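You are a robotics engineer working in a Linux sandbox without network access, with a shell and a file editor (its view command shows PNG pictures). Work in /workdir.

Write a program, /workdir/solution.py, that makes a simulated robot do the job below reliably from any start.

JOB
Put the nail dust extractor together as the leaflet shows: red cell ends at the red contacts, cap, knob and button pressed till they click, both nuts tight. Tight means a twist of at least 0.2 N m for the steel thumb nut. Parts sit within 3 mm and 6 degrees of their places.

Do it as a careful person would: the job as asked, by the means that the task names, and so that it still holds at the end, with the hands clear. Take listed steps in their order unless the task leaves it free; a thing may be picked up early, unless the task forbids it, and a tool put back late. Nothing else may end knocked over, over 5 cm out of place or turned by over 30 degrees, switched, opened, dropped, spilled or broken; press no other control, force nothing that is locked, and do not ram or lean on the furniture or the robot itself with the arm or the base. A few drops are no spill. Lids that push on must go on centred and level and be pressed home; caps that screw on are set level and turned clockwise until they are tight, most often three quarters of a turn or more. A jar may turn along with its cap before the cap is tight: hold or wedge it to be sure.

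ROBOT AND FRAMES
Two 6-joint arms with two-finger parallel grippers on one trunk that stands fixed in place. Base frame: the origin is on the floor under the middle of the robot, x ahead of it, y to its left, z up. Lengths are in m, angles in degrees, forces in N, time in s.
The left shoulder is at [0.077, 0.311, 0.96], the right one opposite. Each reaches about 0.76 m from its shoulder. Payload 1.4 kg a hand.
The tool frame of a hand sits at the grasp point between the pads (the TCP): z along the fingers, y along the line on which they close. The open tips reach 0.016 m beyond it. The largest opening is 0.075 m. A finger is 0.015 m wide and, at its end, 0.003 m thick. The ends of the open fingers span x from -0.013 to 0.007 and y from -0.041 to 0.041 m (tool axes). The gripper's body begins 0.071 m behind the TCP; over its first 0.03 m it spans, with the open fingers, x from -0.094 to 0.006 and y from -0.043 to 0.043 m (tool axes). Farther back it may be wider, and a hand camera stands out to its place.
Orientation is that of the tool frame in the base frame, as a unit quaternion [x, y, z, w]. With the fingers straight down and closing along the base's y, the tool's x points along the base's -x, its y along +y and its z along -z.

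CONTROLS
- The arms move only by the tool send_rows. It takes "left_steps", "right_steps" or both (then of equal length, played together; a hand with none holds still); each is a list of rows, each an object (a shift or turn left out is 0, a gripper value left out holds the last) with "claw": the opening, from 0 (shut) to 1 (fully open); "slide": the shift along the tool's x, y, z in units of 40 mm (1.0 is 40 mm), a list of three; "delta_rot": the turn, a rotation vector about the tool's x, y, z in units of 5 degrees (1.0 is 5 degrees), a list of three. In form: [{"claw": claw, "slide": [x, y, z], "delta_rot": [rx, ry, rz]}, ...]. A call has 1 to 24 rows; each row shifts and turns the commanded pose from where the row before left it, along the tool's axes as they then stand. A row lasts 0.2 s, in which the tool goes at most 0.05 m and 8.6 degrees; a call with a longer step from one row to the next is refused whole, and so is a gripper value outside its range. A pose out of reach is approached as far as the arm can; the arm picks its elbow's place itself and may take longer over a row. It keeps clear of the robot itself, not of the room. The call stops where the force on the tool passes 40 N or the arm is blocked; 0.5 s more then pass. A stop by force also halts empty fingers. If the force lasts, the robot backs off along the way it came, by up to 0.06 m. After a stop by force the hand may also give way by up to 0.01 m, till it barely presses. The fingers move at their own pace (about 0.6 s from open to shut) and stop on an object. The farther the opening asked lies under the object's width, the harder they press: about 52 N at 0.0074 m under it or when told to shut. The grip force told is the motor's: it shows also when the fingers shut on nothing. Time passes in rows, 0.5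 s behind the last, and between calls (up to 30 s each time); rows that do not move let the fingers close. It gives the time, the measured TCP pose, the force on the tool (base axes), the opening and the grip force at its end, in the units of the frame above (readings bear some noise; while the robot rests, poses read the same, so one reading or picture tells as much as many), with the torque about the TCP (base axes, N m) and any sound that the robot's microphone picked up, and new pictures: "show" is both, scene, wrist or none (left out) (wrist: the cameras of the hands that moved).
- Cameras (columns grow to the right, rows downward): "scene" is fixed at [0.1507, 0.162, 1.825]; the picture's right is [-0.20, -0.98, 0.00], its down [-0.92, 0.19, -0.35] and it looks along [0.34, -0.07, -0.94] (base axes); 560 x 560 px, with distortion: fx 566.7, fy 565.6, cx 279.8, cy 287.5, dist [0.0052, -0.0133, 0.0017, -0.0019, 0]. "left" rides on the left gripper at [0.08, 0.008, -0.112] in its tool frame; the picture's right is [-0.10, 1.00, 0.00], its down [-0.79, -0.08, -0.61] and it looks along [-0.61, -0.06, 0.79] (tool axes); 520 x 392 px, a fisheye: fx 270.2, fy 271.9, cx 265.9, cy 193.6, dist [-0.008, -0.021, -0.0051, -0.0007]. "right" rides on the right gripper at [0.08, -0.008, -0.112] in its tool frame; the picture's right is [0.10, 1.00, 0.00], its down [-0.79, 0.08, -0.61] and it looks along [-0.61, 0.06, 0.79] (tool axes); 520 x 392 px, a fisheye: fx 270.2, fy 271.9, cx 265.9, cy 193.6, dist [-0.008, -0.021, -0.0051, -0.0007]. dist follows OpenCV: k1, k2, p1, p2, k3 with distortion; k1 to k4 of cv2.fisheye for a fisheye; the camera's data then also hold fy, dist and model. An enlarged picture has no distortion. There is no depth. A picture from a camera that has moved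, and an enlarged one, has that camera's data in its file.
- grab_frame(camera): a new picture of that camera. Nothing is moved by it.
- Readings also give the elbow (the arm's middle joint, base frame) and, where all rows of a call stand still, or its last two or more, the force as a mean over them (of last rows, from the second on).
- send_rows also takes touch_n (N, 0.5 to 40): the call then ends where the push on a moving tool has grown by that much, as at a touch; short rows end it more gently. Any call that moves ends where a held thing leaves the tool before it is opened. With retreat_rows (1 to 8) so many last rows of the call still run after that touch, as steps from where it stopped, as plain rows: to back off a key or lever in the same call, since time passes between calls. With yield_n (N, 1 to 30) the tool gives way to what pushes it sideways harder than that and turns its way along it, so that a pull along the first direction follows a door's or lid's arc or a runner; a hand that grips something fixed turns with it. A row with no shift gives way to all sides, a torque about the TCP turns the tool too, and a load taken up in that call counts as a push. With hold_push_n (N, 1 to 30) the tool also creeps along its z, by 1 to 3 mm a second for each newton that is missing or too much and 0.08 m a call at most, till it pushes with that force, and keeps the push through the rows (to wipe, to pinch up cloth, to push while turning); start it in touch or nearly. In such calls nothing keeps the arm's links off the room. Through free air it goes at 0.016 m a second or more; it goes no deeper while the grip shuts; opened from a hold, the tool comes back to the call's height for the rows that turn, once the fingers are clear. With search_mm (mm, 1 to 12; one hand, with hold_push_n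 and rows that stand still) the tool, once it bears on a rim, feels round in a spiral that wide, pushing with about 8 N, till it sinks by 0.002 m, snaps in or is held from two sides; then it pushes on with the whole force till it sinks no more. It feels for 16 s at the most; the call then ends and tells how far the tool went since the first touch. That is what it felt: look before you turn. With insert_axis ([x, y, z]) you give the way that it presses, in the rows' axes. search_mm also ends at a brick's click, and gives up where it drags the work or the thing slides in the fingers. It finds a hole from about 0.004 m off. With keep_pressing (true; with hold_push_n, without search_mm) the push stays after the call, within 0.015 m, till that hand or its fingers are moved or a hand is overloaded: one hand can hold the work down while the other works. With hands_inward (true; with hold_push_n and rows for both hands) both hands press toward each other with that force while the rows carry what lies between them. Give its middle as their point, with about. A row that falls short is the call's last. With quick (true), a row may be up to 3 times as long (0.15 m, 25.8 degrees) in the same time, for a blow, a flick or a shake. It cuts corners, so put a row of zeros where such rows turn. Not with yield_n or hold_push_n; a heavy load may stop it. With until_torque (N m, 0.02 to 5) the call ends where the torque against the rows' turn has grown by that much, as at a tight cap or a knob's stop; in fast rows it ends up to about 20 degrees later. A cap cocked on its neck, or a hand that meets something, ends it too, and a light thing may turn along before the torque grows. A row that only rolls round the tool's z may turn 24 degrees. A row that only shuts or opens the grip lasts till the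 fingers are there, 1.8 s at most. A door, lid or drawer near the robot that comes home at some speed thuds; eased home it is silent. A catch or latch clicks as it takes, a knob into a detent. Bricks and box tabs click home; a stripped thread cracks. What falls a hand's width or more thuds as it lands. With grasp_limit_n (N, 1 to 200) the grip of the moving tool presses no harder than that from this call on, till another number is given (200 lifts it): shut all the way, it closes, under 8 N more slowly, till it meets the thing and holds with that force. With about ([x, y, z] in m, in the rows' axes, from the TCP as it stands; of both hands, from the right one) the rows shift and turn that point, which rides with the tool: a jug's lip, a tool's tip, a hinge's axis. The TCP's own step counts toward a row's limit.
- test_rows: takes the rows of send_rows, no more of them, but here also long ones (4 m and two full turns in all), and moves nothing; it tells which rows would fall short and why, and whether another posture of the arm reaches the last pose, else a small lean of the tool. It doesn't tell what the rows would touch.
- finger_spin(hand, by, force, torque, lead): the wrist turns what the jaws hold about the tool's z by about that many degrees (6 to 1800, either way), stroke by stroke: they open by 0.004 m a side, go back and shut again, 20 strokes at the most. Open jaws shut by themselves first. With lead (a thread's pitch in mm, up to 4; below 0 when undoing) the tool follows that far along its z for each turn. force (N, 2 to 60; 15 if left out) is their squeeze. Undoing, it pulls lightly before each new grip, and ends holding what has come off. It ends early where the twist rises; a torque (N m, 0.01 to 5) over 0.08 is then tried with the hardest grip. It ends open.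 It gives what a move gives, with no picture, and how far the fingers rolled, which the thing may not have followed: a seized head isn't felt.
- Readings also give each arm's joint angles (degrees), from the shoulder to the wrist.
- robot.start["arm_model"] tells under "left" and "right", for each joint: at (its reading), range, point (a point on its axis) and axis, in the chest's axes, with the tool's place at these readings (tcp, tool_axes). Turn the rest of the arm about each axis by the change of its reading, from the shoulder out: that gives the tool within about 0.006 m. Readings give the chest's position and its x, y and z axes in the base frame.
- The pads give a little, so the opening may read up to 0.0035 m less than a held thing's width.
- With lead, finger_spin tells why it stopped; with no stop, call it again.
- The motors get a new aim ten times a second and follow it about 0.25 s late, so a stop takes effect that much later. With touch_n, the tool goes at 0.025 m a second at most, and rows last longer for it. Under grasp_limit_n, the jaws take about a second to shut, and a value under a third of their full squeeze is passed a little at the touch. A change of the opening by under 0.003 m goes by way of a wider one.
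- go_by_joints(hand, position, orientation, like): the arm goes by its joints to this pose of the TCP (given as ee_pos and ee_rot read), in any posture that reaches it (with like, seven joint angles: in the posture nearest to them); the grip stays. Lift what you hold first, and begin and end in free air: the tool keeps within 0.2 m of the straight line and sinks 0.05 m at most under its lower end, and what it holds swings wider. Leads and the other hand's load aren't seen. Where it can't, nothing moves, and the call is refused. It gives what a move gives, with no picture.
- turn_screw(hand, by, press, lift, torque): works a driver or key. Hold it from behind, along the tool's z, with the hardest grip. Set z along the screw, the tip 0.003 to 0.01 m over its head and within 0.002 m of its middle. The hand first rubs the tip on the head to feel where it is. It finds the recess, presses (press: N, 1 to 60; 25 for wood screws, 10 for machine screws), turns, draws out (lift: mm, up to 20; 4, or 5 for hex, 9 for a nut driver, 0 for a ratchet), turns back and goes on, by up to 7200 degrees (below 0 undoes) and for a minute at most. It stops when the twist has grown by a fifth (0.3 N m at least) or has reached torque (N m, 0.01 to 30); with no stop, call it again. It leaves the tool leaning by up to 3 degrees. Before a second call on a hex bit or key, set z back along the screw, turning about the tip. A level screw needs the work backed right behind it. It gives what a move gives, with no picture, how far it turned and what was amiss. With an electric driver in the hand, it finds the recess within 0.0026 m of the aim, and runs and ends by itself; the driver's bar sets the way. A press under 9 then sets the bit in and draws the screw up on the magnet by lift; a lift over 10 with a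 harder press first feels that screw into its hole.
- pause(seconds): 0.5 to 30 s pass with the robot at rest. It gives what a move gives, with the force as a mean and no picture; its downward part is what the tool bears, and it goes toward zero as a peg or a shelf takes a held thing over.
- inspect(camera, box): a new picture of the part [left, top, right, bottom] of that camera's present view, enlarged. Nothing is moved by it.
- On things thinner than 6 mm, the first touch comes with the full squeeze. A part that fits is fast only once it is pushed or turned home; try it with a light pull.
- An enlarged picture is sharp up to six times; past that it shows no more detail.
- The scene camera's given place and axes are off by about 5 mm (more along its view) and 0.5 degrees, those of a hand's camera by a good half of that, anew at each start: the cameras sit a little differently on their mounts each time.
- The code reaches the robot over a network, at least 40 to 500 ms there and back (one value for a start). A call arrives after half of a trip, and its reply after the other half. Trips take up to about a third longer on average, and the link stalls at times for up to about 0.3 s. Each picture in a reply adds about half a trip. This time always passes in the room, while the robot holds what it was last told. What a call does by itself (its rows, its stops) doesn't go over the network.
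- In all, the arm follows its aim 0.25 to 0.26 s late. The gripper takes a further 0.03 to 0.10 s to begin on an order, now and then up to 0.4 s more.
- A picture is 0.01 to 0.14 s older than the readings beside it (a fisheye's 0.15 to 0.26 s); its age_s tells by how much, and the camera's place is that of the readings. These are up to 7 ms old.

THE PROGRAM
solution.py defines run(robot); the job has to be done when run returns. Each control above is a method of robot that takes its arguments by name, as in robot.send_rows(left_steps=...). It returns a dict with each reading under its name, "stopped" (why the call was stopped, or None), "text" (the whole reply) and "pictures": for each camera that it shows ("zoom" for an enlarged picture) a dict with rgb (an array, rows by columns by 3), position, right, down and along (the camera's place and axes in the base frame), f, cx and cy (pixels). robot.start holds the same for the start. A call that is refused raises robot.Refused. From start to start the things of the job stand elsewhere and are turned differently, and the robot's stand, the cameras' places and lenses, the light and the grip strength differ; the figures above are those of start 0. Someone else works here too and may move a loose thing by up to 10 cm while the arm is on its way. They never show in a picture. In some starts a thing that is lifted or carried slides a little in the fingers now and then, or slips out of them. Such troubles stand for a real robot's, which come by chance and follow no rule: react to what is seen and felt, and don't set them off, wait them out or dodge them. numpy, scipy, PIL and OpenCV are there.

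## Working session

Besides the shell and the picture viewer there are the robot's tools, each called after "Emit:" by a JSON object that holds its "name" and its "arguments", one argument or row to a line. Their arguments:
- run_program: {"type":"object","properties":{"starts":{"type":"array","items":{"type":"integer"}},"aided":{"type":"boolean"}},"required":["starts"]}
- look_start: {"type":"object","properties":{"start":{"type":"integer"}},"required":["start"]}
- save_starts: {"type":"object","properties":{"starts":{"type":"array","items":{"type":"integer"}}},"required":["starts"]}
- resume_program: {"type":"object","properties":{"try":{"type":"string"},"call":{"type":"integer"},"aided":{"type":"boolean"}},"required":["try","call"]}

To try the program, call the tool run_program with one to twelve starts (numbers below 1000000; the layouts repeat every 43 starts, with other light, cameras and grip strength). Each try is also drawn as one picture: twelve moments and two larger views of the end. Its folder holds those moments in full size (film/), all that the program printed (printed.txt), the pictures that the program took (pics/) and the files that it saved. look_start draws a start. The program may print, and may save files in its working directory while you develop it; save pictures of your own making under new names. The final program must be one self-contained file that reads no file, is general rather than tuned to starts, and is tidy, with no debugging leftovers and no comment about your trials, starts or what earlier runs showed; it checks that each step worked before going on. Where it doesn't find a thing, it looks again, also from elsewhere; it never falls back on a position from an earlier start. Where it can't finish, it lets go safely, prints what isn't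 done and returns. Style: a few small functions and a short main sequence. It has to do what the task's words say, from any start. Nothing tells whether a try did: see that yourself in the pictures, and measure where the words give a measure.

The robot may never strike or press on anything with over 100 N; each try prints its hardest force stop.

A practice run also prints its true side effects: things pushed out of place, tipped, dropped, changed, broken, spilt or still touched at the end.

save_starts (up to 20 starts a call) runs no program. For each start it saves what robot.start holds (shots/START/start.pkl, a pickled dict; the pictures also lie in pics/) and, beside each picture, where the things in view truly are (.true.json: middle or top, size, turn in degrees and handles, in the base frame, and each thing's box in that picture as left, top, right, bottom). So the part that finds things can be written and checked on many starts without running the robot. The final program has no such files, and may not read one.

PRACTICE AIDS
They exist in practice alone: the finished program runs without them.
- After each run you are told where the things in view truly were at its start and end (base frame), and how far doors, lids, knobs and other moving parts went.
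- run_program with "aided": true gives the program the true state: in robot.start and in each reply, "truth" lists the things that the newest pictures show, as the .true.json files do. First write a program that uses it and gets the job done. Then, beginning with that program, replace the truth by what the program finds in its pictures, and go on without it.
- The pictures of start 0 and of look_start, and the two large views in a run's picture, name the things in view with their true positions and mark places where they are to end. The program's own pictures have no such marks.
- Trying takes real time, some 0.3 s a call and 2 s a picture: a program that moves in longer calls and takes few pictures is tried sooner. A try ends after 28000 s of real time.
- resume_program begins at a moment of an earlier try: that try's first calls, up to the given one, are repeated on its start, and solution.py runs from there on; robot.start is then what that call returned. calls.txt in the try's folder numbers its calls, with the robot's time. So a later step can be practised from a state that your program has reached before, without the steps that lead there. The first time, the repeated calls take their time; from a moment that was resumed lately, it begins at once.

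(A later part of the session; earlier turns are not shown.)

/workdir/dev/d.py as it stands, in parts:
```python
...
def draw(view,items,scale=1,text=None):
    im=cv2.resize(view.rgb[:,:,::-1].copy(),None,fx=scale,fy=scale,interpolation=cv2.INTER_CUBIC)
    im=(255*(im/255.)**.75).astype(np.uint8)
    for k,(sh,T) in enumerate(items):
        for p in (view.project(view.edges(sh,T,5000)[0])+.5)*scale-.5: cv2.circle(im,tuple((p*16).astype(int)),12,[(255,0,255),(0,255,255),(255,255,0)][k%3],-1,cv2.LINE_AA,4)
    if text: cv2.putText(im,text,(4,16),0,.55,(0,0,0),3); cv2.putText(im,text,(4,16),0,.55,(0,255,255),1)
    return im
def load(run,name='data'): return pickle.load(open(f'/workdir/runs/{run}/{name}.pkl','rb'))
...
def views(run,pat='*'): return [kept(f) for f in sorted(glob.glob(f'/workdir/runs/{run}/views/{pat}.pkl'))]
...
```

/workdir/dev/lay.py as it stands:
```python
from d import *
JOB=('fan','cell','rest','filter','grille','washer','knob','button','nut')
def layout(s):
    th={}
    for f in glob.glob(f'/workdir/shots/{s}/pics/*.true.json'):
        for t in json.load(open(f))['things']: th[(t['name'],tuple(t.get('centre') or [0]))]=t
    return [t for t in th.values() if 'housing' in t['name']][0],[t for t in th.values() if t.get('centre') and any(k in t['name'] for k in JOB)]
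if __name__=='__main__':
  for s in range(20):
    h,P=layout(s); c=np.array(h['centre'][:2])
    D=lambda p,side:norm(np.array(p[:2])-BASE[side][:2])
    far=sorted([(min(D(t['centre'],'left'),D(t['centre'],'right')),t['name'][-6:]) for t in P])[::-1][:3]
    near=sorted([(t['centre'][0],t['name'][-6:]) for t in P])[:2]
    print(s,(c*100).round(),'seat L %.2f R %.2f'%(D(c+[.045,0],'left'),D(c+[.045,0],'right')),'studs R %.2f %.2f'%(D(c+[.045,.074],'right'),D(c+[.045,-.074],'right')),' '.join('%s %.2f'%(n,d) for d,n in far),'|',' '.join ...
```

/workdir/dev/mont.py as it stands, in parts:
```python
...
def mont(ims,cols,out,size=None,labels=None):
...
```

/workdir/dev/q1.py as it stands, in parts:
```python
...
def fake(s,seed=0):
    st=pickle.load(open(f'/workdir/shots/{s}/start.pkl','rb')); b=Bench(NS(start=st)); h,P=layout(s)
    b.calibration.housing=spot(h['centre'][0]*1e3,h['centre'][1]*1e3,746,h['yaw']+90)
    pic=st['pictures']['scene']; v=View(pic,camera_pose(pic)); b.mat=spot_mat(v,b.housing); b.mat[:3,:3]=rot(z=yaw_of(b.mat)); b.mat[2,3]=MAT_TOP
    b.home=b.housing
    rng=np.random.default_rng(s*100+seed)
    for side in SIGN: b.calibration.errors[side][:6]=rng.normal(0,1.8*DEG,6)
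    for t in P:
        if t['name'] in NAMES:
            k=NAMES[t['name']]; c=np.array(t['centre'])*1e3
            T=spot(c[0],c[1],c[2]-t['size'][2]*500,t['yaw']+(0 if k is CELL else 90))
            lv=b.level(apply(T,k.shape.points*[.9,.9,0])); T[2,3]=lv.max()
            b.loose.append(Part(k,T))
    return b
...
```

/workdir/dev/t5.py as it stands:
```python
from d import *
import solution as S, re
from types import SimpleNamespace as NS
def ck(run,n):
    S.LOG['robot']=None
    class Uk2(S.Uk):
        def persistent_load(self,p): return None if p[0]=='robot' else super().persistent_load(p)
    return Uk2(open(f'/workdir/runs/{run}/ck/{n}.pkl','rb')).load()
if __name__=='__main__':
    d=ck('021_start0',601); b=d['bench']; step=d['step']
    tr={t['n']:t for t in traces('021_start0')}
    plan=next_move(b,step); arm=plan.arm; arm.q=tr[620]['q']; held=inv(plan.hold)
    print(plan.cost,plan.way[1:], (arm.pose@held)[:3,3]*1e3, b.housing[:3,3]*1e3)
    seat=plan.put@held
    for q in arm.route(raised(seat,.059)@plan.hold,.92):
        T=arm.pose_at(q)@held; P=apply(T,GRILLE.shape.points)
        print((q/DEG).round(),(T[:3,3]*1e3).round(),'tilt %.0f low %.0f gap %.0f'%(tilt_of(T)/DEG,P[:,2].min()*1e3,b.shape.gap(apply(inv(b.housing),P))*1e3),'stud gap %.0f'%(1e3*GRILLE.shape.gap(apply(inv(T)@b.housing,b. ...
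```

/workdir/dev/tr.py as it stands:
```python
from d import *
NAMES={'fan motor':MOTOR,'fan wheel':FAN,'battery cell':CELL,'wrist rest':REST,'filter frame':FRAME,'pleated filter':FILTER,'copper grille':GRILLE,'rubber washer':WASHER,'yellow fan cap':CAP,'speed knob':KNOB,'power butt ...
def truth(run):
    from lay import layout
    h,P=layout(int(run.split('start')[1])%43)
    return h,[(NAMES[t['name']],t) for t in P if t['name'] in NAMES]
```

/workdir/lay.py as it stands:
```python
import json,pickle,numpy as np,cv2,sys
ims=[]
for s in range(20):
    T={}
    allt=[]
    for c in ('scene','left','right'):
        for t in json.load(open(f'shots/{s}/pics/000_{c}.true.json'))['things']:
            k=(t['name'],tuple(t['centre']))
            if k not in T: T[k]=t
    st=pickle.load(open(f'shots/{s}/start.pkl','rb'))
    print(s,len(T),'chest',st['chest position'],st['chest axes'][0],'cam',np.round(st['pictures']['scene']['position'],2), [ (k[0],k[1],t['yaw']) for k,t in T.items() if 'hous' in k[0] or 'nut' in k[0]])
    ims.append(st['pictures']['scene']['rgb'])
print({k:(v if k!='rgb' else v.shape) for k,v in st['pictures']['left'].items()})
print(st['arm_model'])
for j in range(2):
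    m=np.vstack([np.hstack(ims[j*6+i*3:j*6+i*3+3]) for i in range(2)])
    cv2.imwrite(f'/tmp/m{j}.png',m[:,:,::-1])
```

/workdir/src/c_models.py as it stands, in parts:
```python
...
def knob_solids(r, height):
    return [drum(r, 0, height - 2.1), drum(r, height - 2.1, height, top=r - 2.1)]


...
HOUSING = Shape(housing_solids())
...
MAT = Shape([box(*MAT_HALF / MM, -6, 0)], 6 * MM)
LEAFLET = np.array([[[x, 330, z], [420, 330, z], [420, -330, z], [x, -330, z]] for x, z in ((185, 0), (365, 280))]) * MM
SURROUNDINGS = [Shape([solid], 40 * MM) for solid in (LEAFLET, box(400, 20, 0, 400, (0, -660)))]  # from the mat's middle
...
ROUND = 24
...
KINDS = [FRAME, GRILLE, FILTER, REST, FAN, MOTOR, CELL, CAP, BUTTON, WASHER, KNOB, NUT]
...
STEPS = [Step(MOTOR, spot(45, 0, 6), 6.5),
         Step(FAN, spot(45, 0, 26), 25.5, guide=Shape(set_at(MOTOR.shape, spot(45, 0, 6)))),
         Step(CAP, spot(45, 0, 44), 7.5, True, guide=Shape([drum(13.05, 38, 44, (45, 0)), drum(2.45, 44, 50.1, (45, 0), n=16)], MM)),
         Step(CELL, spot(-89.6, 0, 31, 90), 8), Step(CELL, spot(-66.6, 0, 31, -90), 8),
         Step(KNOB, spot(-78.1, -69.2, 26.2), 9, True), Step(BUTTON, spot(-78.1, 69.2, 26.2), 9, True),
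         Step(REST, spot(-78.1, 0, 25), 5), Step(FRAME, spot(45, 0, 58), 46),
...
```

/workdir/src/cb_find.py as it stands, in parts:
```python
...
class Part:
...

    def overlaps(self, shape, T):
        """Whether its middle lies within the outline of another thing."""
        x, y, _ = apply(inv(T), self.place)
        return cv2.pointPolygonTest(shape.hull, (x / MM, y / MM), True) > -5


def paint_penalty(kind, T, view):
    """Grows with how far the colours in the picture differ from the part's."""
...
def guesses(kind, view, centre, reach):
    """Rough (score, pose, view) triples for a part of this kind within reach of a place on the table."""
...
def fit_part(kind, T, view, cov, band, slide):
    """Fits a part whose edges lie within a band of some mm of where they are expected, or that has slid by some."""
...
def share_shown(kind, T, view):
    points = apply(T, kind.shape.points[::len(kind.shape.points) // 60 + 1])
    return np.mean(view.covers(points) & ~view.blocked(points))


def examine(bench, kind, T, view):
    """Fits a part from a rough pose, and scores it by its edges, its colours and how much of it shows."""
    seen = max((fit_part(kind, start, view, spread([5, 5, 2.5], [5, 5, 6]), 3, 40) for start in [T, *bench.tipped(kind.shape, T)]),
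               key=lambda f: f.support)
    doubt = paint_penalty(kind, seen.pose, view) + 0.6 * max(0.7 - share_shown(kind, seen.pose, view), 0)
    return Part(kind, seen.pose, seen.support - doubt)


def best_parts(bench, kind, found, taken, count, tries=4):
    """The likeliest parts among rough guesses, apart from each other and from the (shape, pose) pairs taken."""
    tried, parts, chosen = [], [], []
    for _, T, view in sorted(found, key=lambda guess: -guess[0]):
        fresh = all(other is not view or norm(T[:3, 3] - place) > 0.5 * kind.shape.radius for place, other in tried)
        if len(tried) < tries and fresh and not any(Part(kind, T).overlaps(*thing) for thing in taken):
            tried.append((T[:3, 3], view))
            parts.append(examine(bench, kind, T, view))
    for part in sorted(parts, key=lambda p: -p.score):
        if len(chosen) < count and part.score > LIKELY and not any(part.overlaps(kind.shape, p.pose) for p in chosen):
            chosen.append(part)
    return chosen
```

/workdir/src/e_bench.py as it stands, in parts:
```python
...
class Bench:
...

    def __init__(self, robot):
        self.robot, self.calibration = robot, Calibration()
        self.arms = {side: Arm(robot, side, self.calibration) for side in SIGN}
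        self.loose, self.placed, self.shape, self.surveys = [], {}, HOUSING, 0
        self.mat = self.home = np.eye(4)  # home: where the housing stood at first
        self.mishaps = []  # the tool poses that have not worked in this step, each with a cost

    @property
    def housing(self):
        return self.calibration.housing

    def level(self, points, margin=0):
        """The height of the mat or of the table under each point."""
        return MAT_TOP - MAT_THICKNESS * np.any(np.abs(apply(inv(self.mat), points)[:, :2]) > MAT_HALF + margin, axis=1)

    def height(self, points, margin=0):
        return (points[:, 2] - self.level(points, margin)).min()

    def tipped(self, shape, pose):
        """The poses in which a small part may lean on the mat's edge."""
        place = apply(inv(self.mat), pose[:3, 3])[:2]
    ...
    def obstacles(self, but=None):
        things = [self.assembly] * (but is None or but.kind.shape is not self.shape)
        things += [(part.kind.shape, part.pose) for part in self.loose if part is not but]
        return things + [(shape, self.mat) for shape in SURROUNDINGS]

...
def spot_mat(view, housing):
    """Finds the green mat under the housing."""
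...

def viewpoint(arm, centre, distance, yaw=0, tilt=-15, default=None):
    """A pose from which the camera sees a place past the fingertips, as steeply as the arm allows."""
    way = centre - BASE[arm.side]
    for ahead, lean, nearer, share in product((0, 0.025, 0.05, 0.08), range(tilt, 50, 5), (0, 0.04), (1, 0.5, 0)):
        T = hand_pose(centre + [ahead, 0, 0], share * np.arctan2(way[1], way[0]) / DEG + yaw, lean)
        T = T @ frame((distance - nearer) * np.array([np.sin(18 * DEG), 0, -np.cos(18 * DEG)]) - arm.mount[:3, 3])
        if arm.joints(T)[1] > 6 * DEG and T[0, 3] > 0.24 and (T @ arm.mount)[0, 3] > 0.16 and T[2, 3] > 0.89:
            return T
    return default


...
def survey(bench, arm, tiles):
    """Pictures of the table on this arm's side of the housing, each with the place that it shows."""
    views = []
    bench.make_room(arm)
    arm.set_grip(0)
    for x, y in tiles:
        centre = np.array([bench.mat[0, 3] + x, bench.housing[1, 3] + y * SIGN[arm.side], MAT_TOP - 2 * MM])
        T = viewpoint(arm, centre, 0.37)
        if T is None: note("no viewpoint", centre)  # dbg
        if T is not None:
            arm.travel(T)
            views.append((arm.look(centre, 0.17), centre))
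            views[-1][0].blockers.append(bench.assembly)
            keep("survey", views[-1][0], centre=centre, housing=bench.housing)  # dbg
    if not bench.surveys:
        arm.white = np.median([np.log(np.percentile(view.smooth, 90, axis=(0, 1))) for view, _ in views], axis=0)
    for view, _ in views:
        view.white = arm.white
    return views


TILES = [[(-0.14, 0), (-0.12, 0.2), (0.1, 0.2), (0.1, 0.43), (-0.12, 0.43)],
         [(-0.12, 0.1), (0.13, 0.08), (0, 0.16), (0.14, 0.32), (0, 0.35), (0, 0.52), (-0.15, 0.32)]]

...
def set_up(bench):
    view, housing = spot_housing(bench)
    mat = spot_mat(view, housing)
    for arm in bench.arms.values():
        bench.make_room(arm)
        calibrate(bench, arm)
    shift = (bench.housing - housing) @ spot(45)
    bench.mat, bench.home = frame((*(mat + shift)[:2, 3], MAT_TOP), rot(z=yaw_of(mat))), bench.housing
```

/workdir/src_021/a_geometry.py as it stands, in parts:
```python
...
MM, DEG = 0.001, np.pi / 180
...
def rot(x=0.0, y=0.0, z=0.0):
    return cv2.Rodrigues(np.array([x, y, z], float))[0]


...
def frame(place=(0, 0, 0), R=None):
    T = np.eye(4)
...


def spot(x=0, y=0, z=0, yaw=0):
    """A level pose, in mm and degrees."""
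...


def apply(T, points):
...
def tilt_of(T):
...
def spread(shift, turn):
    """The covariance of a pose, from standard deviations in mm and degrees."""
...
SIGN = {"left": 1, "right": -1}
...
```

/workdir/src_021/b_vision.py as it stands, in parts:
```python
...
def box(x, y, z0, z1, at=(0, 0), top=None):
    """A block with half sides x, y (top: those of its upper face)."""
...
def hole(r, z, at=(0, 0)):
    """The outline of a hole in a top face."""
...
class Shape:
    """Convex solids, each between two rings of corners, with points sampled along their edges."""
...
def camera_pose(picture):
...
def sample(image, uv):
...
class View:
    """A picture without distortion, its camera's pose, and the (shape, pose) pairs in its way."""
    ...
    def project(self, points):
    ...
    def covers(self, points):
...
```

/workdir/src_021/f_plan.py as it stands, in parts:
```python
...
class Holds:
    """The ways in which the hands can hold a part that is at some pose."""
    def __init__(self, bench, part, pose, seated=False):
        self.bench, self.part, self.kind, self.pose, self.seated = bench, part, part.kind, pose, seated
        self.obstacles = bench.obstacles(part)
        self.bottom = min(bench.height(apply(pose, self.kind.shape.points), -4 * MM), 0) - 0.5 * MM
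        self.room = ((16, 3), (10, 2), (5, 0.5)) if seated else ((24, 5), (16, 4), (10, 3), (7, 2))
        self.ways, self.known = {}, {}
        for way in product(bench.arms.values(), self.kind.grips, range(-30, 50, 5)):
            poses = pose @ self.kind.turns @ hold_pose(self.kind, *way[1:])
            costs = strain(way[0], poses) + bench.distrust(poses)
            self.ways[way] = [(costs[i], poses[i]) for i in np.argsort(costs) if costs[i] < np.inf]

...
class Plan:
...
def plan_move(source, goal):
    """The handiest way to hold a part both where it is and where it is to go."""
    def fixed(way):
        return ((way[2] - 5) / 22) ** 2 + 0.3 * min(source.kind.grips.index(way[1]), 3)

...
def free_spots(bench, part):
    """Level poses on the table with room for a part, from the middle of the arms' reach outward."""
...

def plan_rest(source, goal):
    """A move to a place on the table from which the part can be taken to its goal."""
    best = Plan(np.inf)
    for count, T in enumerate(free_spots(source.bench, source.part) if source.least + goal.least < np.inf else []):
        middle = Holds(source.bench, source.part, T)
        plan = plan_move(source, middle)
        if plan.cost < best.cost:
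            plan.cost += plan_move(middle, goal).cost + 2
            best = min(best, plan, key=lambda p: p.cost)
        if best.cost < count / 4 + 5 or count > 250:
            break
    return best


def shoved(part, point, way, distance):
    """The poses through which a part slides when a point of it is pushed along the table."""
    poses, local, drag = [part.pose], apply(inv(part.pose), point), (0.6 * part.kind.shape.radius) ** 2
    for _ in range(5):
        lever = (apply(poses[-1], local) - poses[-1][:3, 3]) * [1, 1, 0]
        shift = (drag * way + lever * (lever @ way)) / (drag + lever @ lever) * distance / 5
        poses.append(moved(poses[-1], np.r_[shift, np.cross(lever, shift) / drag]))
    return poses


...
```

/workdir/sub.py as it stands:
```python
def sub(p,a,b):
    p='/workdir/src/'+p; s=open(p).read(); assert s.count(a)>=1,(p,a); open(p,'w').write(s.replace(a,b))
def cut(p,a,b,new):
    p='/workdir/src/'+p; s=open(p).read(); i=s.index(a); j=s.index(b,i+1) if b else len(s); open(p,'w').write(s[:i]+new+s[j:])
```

View /tmp/m.png

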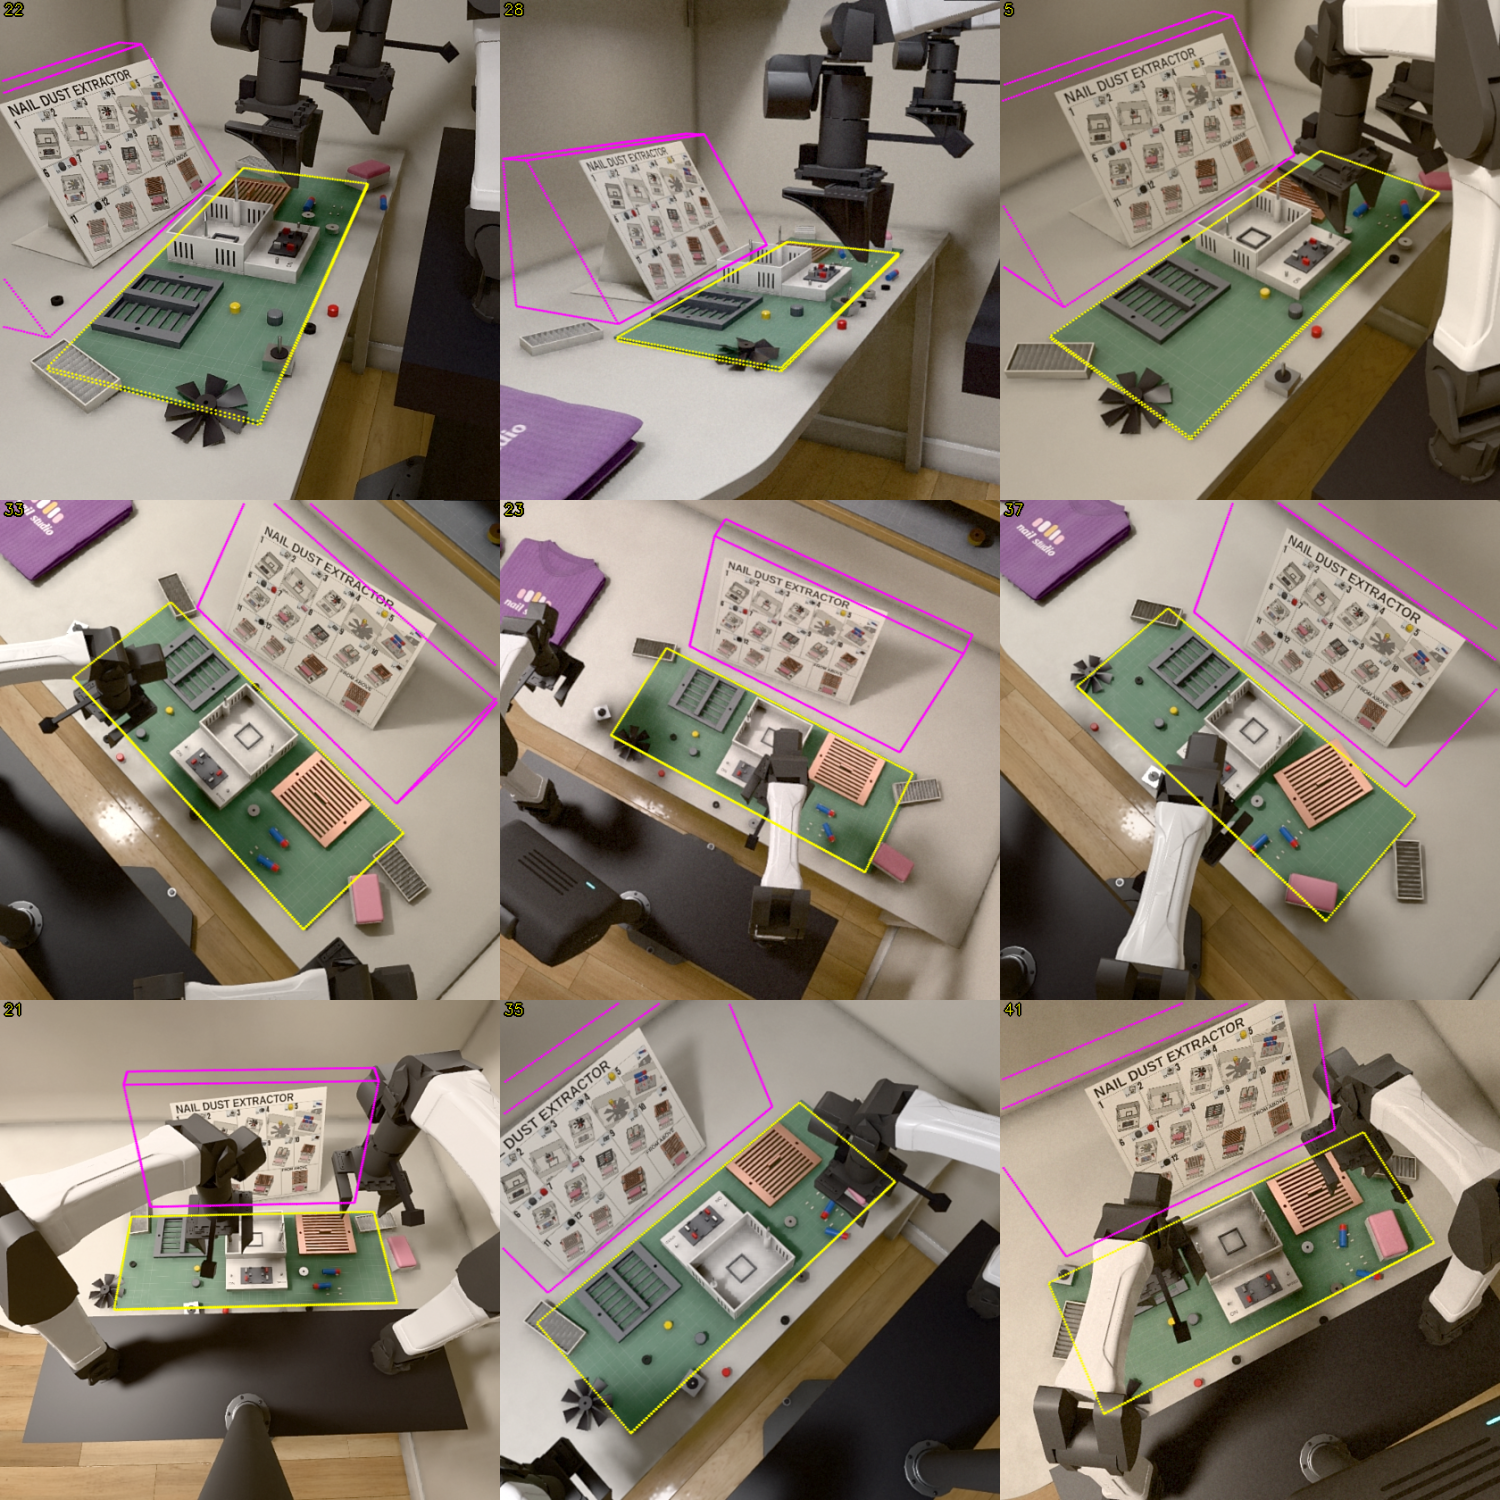

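```bash
cd /workdir/dev; cat > t9.py <<'E'
from q1 import *
def spot_leaflet(view, mat):
    ys = np.arange(-400, 401, 4)
    grid = np.array([[[200 + 0.6 * z, y, z] for y in ys] for z in range(20, 220, 4)]) * MM
    points = apply(mat, grid)
    tone = np.log(sample(view.smooth, view.project(points))).mean(2)
    ink = np.abs(cv2.Laplacian(tone, -1)) > 0.04
    ink = np.where(view.covers(points), ink, ink.mean()).mean(0)
    return ys[52:-52][np.convolve(ink, np.ones(105), "valid").argmax()], ink
ims=[];out=[]
for s in range(43):
    st=pickle.load(open(f'/workdir/shots/{s}/start.pkl','rb')); b=fake(s); pic=st['pictures']['scene']; v=View(pic,camera_pose(pic))
    y,ink=spot_leaflet(v,b.mat); out.append(int(y))
    L=np.array([[[x, 210, z], [x+2, 210, z], [x+2, -210, z], [x, -210, z]] for x, z in ((200, 0), (350, 250))]) * MM
    ims.append(draw(v,[(Shape([L],2*MM),b.mat@spot(0,y))],1,str(s))[:330])
print(out); mont(ims[::2]+ims[1:8:2],6,'/tmp/m.png',330)
E
python t9.py
```

```text
[-60, 108, 96, -20, 24, -48, -120, 28, -24, 0, -92, 64, 76, 56, 12, 8, -120, 28, 40, 4, 28, -8, -52, 56, -92, 76, 48, -20, -8, -68, 80, -24, 4, 24, 96, 68, 44, -40, 48, -56, 72, -72, -112]
```

View /tmp/m.png

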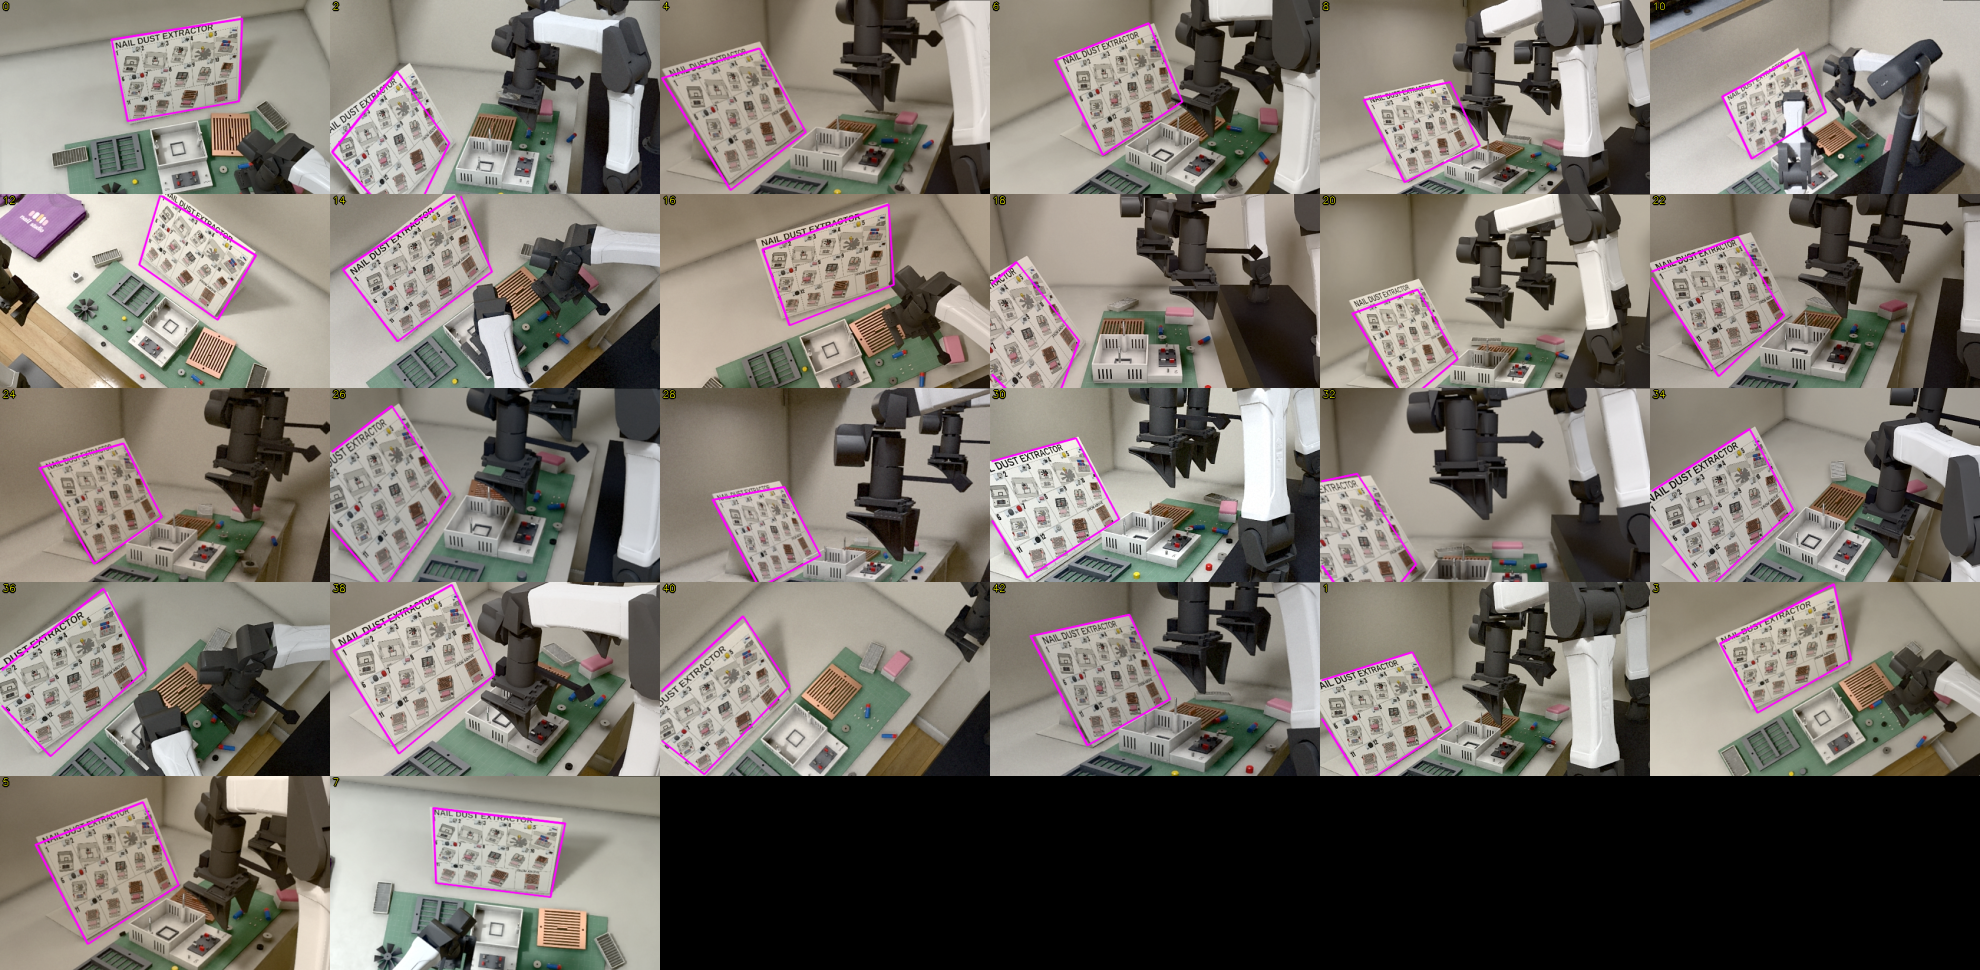

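```bash
cd /workdir; cat > /tmp/e3.py <<'E'
from sub import sub, cut
f='c_models.py'
cut(f,'LEAFLET = np.array','DECK = ','''LEAFLET = np.array([[[x, 245, z], [420, 245, z], [420, -245, z], [x, -245, z]] for x, z in ((185, 0), (365, 280))]) * MM
WALL = box(400, 20, 0, 400, (0, -660))  # both from the mat's middle
''')
f='e_bench.py'
sub(f,'for shape in SURROUNDINGS]','for shape in self.surroundings]')
sub(f,'self.loose, self.placed, self.shape, self.surveys = [], {}, HOUSING, 0','self.loose, self.placed, self.shape, self.surroundings, self.surveys = [], {}, HOUSING, [], 0')
sub(f,'''def viewpoint(''','''def spot_surroundings(view, mat):
    """The wall, and the leaflet at that place along the mat where the picture shows the most print."""
    across = np.arange(-400, 401, 4)
    points = apply(mat, np.array([[[200 + 0.6 * z, y, z] for y in across] for z in range(20, 220, 4)]) * MM)
    ink = np.abs(cv2.Laplacian(np.log(sample(view.smooth, view.project(points))).mean(2), -1)) > 0.04
    ink = np.where(view.covers(points), ink, ink.mean()).mean(0)
    y = across[52 + np.convolve(ink, np.ones(105), "valid").argmax()]
    return [Shape([solid], 40 * MM) for solid in (LEAFLET + [0, y * MM, 0], WALL)]


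def viewpoint(''')
sub(f,'''    mat = spot_mat(view, housing)
''','''    mat = spot_mat(view, housing)
    bench.surroundings = spot_surroundings(view, mat)
''')
E
PYTHONPATH=. python /tmp/e3.py; python build.py; sed -i 's/    b.home=b.housing/    b.home=b.housing; b.surroundings=spot_surroundings(v,b.mat)/' dev/q1.py; cd dev; cat > t10.py <<'E'
from d import *
ims=[]; W=spot(662,95,743)
for k in views('021_start5','*survey'):
    v=k['view']
    if v.covers(W[None,:3,3])[0]:
        uv=v.project(W[None,:3,3])[0].astype(int); im=draw(v,[],1,k['name'][7:]+str((v.eye*100).round())); cv2.circle(im,tuple(uv),30,(0,0,255),1); ims.append(im)
mont(ims[:8],4,'/tmp/m.png',480); print(len(ims))
E
python t10.py; grep -E "stock|no viewpoint" ../runs/021_start5/log.txt | cut -c1-200
```

```text
2060 lines
18
59|42 stock [('frame', [591.0, 232.0, 746.0], np.float64(0.66)), ('grille', [596.0, -169.0, 745.0], np.float64(0.69)), ('filter', [632.0, 441.0, 736.0], np.float64(0.73)), ('filter', [546.0, -365.0, 7
745|89 stock [('nut', [451.0, -109.0, 740.0], np.float64(0.74)), ('nut', [344.0, -154.0, 742.0], np.float64(0.64))]
769|91 stock [('nut', [345.0, -153.0, 739.0], np.float64(0.74)), ('nut', [447.0, -112.0, 746.0], np.float64(0.69))]
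801|94 stock [('nut', [449.0, -111.0, 742.0], np.float64(0.72)), ('nut', [345.0, -154.0, 742.0], np.float64(0.65))]
```

View /tmp/m.png

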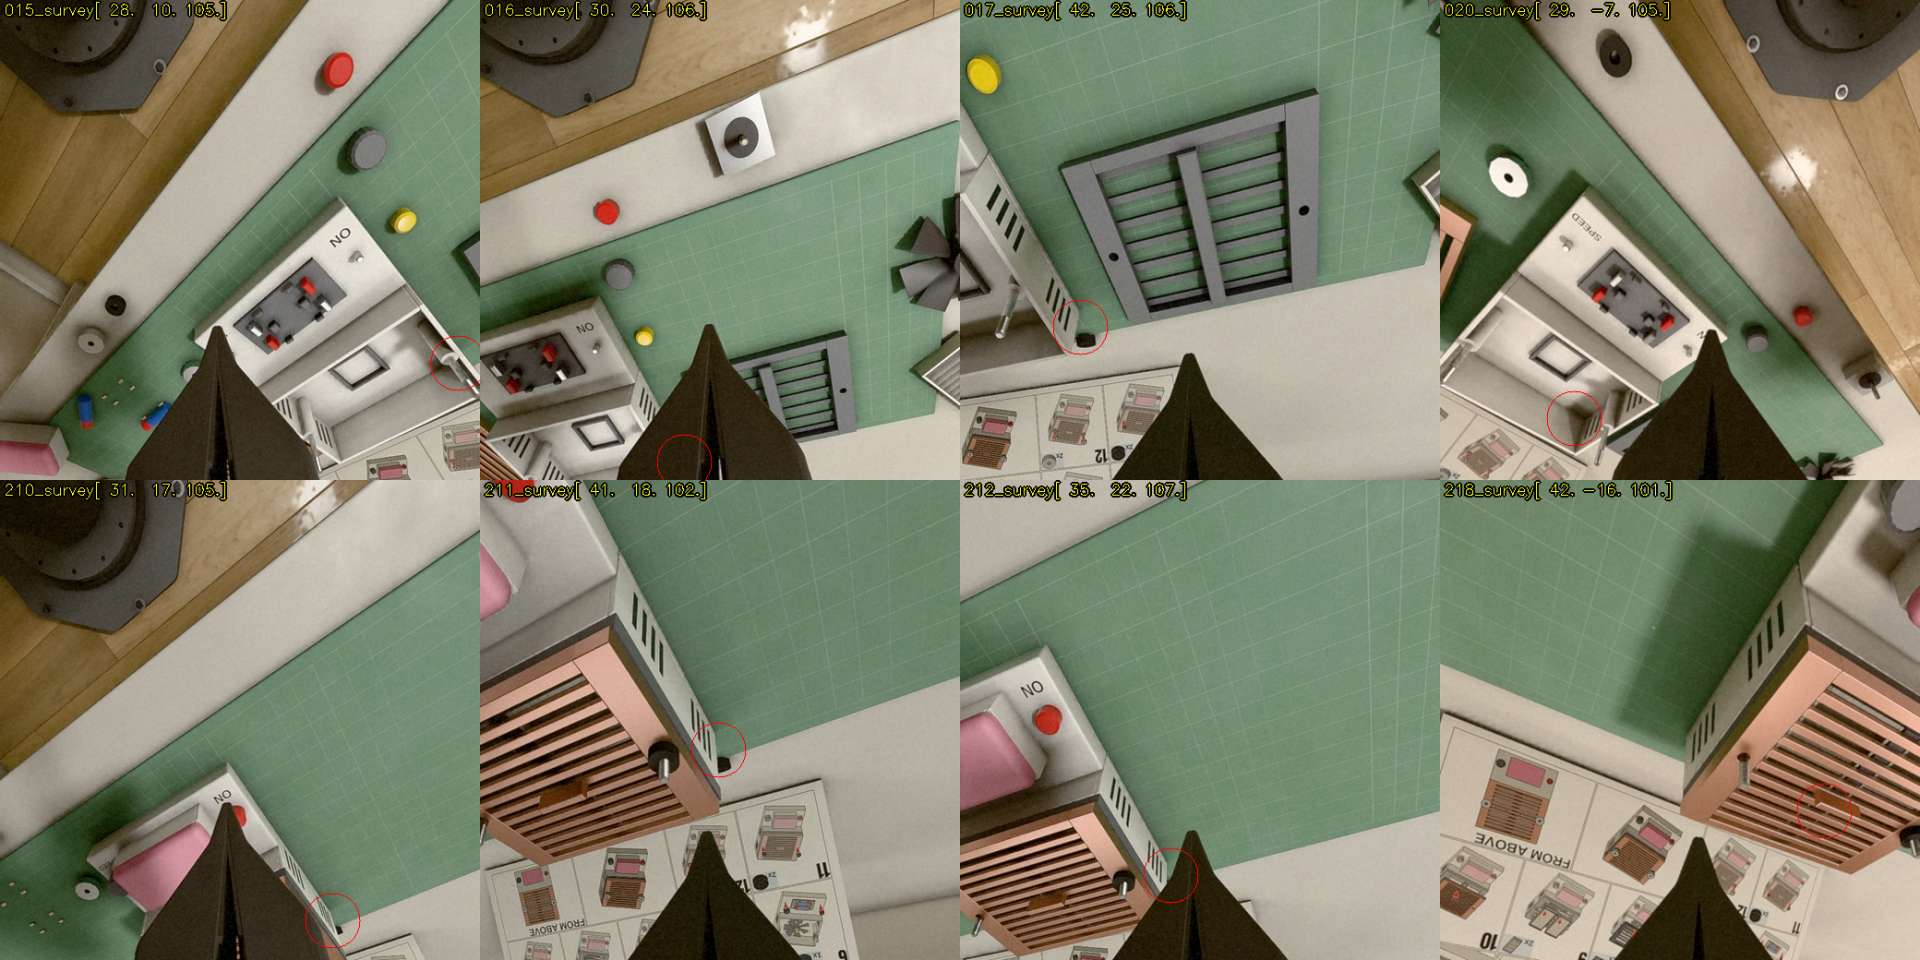

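```bash
cd /workdir; cat > /tmp/e4.py <<'E'
from sub import sub, cut
f='c_models.py'
sub(f,'top=r - 2.1)]','top=r - 2.1), hole(2.8, -0.02)]')
f='cb_find.py'
cut(f,'def examine(','def best_parts','''def on_its_side(shape, T):
    """The poses in which a round part may lie where it seems to stand at T."""
    middle = spot(z=shape.height / MM / 2)
    place = np.r_[(T @ middle)[:2, 3], apply(T, shape.points)[:, 2].min() + shape.radius]
    return [frame(place, rot(z=yaw * DEG) @ rot(y=np.pi / 2)) @ inv(middle) for yaw in range(0, 360, 40)]


def examine(bench, kind, T, view):
    """Fits a part from a rough pose, and scores it by its edges, its colours and how much of it shows."""
    def scored(start):
        seen = fit_part(kind, start, view, spread([5, 5, 2.5], [5, 5, 6]), 3, 40)
        doubt = paint_penalty(kind, seen.pose, view) + 0.6 * max(0.7 - share_shown(kind, seen.pose, view), 0)
        return Part(kind, seen.pose, seen.support - doubt - 0.06 * (kind.symmetry == ROUND and tilt_of(seen.pose) > 55 * DEG))

    parts = [scored(start) for start in [T, *bench.tipped(kind.shape, T)]]
    if kind.symmetry == ROUND and 0.15 < max(part.score for part in parts) < 0.58:
        parts += [scored(start) for start in on_its_side(kind.shape, T)]
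    return max(parts, key=lambda part: part.score)


''')
f='f_plan.py'
sub(f,'''        for way in product(bench.arms.values(), self.kind.grips, range(-30, 50, 5)):''','''        steep = [-90, -75, -60, -45, 60, 75, 90] if part.askew else []
        for way in product(bench.arms.values(), self.kind.grips, [*range(-30, 50, 5), *steep]):''')
sub('cb_find.py','''    def overlaps(self''','''    @property
    def askew(self):
        """Whether a round part leans or lies on its side."""
        return self.kind.symmetry == ROUND and tilt_of(self.pose) > 15 * DEG

    def overlaps(self''')
sub(f,'return ((way[2] - 5) / 22) ** 2 + 0.3','return min(((way[2] - 5) / 22) ** 2, 5) + 0.3')
cut(f,'def plan_rest(','def shoved','''def plan_rest(source, goal):
    """A move to a place on the table from which the part can be taken to its goal; one that is askew may be left to tip level."""
    bench, part, best = source.bench, source.part, Plan(np.inf)
    leans = [frame((0, 0, part.kind.shape.radius / 2), rot(z=yaw * DEG) @ rot(y=30 * DEG)) for yaw in range(0, 360, 45)] * part.askew
    for count, T in enumerate(free_spots(bench, part) if source.least + goal.least < np.inf else []):
        middle = Holds(bench, part, T)
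        plan = plan_move(source, middle)
        if plan.cost > 10:
            plan = min([plan] + [plan_move(source, Holds(bench, part, T @ lean)) for lean in leans], key=lambda p: p.cost)
        if plan.cost < best.cost:
            plan.cost += plan_move(middle, goal).cost + 2
            best = min(best, plan, key=lambda p: p.cost)
        if best.cost < count / 4 + 5 + 8 * part.askew or count > (30 if part.askew else 250):
            break
    return best


''')
sub('cb_find.py','return self.kind.symmetry == ROUND and tilt_of(self.pose) > 15 * DEG','return bool(self.kind.symmetry == ROUND and tilt_of(self.pose) > 15 * DEG)')
f='e_bench.py'
sub(f,'''    for x, y in tiles:
''','''    for x, y, distance, yaw in ((*tile, 0.37, 0)[:4] for tile in tiles):
''')
sub(f,'T = viewpoint(arm, centre, 0.37)','T = viewpoint(arm, centre, distance, yaw * SIGN[arm.side])')
sub(f,'(0.13, 0.08), (0, 0.16)','(0.15, 0.08, 0.32, -50), (0, 0.16)')
E
PYTHONPATH=. python /tmp/e4.py; python build.py; cd dev; cat > t11.py <<'E'
from q1 import *
b=fake(5)
for side in SIGN:
  arm=b.arms[side]
  for d,yaw in ((.37,0),(.32,-50),(.3,-70),(.34,-70),(.34,-90)):
    c=np.array([b.mat[0,3]+.15,b.housing[1,3]+.08*SIGN[side],.744]); T=viewpoint(arm,c,d,yaw*SIGN[side])
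    print(side,d,yaw,c*100,None if T is None else ((T@arm.mount)[:3,3]*100,T[:3,3]*100))
E
python t11.py; cat f1.py | head -30
```

```text
2081 lines
left 0.37 0 [67.05 10.   74.4 ] (array([ 43.07,  17.86, 101.46]), array([54.25, 13.42, 94.64]))
left 0.32 -50 [67.05 10.   74.4 ] (array([51.76, 28.22, 95.81]), array([59.26, 18.12, 90.07]))
left 0.3 -70 [67.05 10.   74.4 ] None
left 0.34 -70 [67.05 10.   74.4 ] None
left 0.34 -90 [67.05 10.   74.4 ] None
right 0.37 0 [67.05 -6.   74.4 ] (array([ 43.56, -15.23, 101.46]), array([ 54.43, -10.16,  94.83]))
right 0.32 -50 [67.05 -6.   74.4 ] (array([ 51.76, -24.22,  95.81]), array([ 59.22, -14.16,  90.25]))
right 0.3 -70 [67.05 -6.   74.4 ] None
right 0.34 -70 [67.05 -6.   74.4 ] (array([ 57.18, -33.09,  92.42]), array([ 61.02, -20.36,  89.11]))
right 0.34 -90 [67.05 -6.   74.4 ] None
from tr import *
for run in sys.argv[1:]:
    V=views(run,'0[012]?_survey'); t0=time.process_time(); H=V[-1]['housing']
    for half in (V[:len(V)//2],V[len(V)//2:]):
        w=np.median([np.log(np.percentile(v['view'].smooth,90,axis=(0,1))) for v in half],0)
        for v in half: v['view'].white=w; v['view'].blockers=v['view'].blockers[:1]+[(HOUSING,H)]
    h,P=truth(run); shift=H[:2,3]-h['centre'][:2]; taken=[(HOUSING,H)]; line=''
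    for k in KINDS:
        n=sum(st.kind is k for st in STEPS)
        ps=best_parts(k,[g for v in V for g in guesses(k,v['view'],np.r_[v['centre'][:2],.744],.19)],taken,n+1,4+4*n)
        taken+=[(k.shape,p.pose) for p in ps[:n]]
        def tag(p):
            d,nn=min((norm(p.place[:2]-shift-t['centre'][:2]),kk.name) for kk,t in P)
            return '' if nn==k.name and d<.012 else (nn[:2] if d<.04 else '?')
        line+='%s '%k.name[:3]+','.join('%d%s'%(p.score*100,tag(p)) for p in ps)+' '
    print(run[4:],'%.0fs'%(time.process_time()-t0),line,flush=True)
```

```bash
cd /workdir/dev; cat > f1.py <<'E'
from t5 import *
from tr import truth
import os
for run in sys.argv[1:]:
    V=views(run,'0[012]?_survey'); t0=time.process_time(); H=V[-1]['housing']
    b=ck(run,sorted(int(f[:-4]) for f in os.listdir(f'/workdir/runs/{run}/ck'))[1])['bench']
    for half in (V[:len(V)//2],V[len(V)//2:]):
        w=np.median([np.log(np.percentile(v['view'].smooth,90,axis=(0,1))) for v in half],0)
        for v in half: v['view'].white=w
    h,P=truth(run); shift=H[:2,3]-h['centre'][:2]; taken=[(HOUSING,H),(Shape([LEAFLET*[1,1.3,1]],.04),b.mat)]; line=''
    for k in KINDS:
        n=sum(st.kind is k for st in STEPS)
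        ps=best_parts(b,k,[g for v in V for g in guesses(k,v['view'],np.r_[v['centre'][:2],.744],.19)],taken,n+1,4+4*n)
        taken+=[(k.shape,p.pose) for p in ps[:n]]
        def tag(p):
            d,nn=min((norm(p.place[:2]-shift-t['centre'][:2]),kk.name) for kk,t in P)
            return ('' if nn==k.name and d<.014 else (nn[:2] if d<.04 else '?'))+('t%d'%(tilt_of(p.pose)/DEG) if tilt_of(p.pose)>15*DEG else '')
        line+='%s '%k.name[:3]+','.join('%d%s'%(p.score*100,tag(p)) for p in ps)+' '
    print(run[4:],'%.0fs'%(time.process_time()-t0),line,flush=True)
E
export OPENBLAS_NUM_THREADS=1 OMP_NUM_THREADS=1; (timeout 280 python f1.py 021_start{5,0,2,4,10,12} > /tmp/a.txt 2>&1 &); timeout 280 python f1.py 021_start{14,15,16,17,18,19}; sleep 5; cat /tmp/a.txt
```

```text
start14 23s fra 63 gri 70 fil 70,65 wri 64 fan 69 mot 67 cel 65,64t15 cap 70 but 75 was 74,69 kno 67 nut 68,66? 
start15 25s fra 63 gri 67 fil 72,64fi wri 60 fan 65fa mot 69mo cel 66,63 cap 67 but 68 was 70,70 kno 64,48nu nut 75?t18,69,44knt83 
start16 24s fra 64 gri 69 fil 73,70 wri 68 fan 69 mot 65 cel 70,65 cap 67 but 59t22 was 71,64 kno 63,46?t109 nut 78?,77 
start17 24s fra 65 gri 69 fil 72,54 wri 64 fan 66 mot 66 cel 74,57 cap 68 but 69 was 71,68,54? kno 66,50?t94 nut 66,62?t42,50?t90 
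start18 29s fra 64 gri 69 fil 71,59 wri 64 fan 69 mot 69 cel 66,60 cap 66 but 75 was 72,72 kno 69 nut 76,76?t15 
start19 29s fra 62 gri 69 fil 70,69 wri 64,43wa fan 66 mot 65 cel 67,59 cap 68 but 73 was 73,68 kno 66,52nu nut 77?,76 
start5 23s fra 65 gri 68 fil 68,59 wri 63,46? fan 64 mot 68 cel 64,60 cap 68 but 72 was 72,50t29 kno 67 nut 72?,68 
start0 23s fra 65 gri 69 fil 73,71 wri 62 fan 68 mot 68,46? cel 66t16,64 cap 66 but 67,53t90 was 72,65 kno 68,47nu nut 71,70? 
start2 23s fra 60 gri 70 fil 73fi,72 wri 69wr,44? fan 63 mot 67 cel 59,59 cap 72 but 76,50ce was 70,64 kno 64,47?t114 nut 77?,77,50?t92 
start4 24s fra 67 gri 64 fil 75,72 wri 69 fan 70fa mot 69 cel 63,56 cap 69 but 71,45ce was 68,65,51? kno 66,49nu nut 76,67?t35 
start10 25s fra 67 gri 70 fil 78,73fi wri 60 fan 61 mot 70 cel 65 cap 77 but 54,47ce was 65wa,64 kno 72,44nut16 nut 75,72? 
start12 31s fra 64 gri 70 fil 74,66 wri 68,42? fan 68 mot 66 cel 68,66 cap 71 but 72 was 72,71 kno 70,48nu nut 76?,75 
```

```bash
cd /workdir/dev; cat ms.py | head -30; python ms.py 021 'nut|washer' 2>&1 | cut -c1-150 | tail -60
```

```text
"""ms.py batch: every first contact of a peck: own estimate of the miss, in sight axes (along, across), and the outcome"""
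from d import *
import re
for d in sorted(glob.glob(f'/workdir/runs/{sys.argv[1]}_start*'),key=lambda d:int(d.split('start')[1])):
    L=[(int(m[1]),m[2]) for l in open(d+'/log.txt',errors='ignore') if (m:=re.match(r'(\d+)\|\d+ +(.*)',l))]
    vec=lambda t:np.array(t[t.index('[')+1:t.index(']')].split(),float)
    kind=None; out={}; state=0
    for i,(n,t) in enumerate(L):
        if t.startswith('====='): kind=t[6:9]+str(n)
        if t.startswith('kept') and t.endswith('_seat'): last=t.split()[1]; state=1
        if t.startswith('mend'): att=int(t.split()[1])
        if state==1 and t.startswith('at ') and re.search(sys.argv[2],kind):
            state=0; p=pickle.load(open(f'{d}/{last}.pkl','rb')); a=unit((p['items'][1][1]-p['pose'])[:3,3]*[1,1,0]); v=vec(t)
            nxt=next((u for _,u in L[i:] if '_missed' in u or u.startswith(('check_seat','TROUBLE','====='))),'')
            out.setdefault(kind,[]).append('%.1f,%.1f,z%.0f%s'%(v[:3]@a,v[:3]@np.cross([0,0,1],a),v[2],'x' if 'missed' in nxt else ''))
    print(d.split('start')[1]+':',' | '.join(k+' '+' '.join(v) for k,v in out.items()))
0: 
2: nut948 -0.6,0.2,z11 | nut1106 -0.3,0.8,z12x 3.9,-5.5,z5x
4: nut982 -0.5,0.2,z12x -0.7,0.3,z12x 0.7,-0.3,z11
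5: 
10: 
12: nut987 -0.6,-0.6,z13x 1.2,-1.5,z5 | nut1294 -0.4,0.2,z13x 0.1,-0.1,z12x 2.9,0.9,z6
14: nut715 -0.7,0.1,z12x -0.5,-0.3,z12x 1.3,-0.7,z8 | nut947 0.0,1.0,z12x -0.2,1.8,z13x 0.9,-0.6,z10
15: nut874 -1.5,2.2,z13x -1.2,-1.4,z13x 2.2,-0.7,z5 | nut1139 0.6,0.2,z13
16: nut810 -0.2,0.0,z12 | nut986 -1.0,-0.3,z12x 0.6,-0.9,z11
17: 
18: nut852 -1.1,1.6,z12x -0.3,-1.5,z13x 1.4,0.0,z5 | nut1117 -0.2,0.6,z12x 1.1,-0.6,z8
19: 
```

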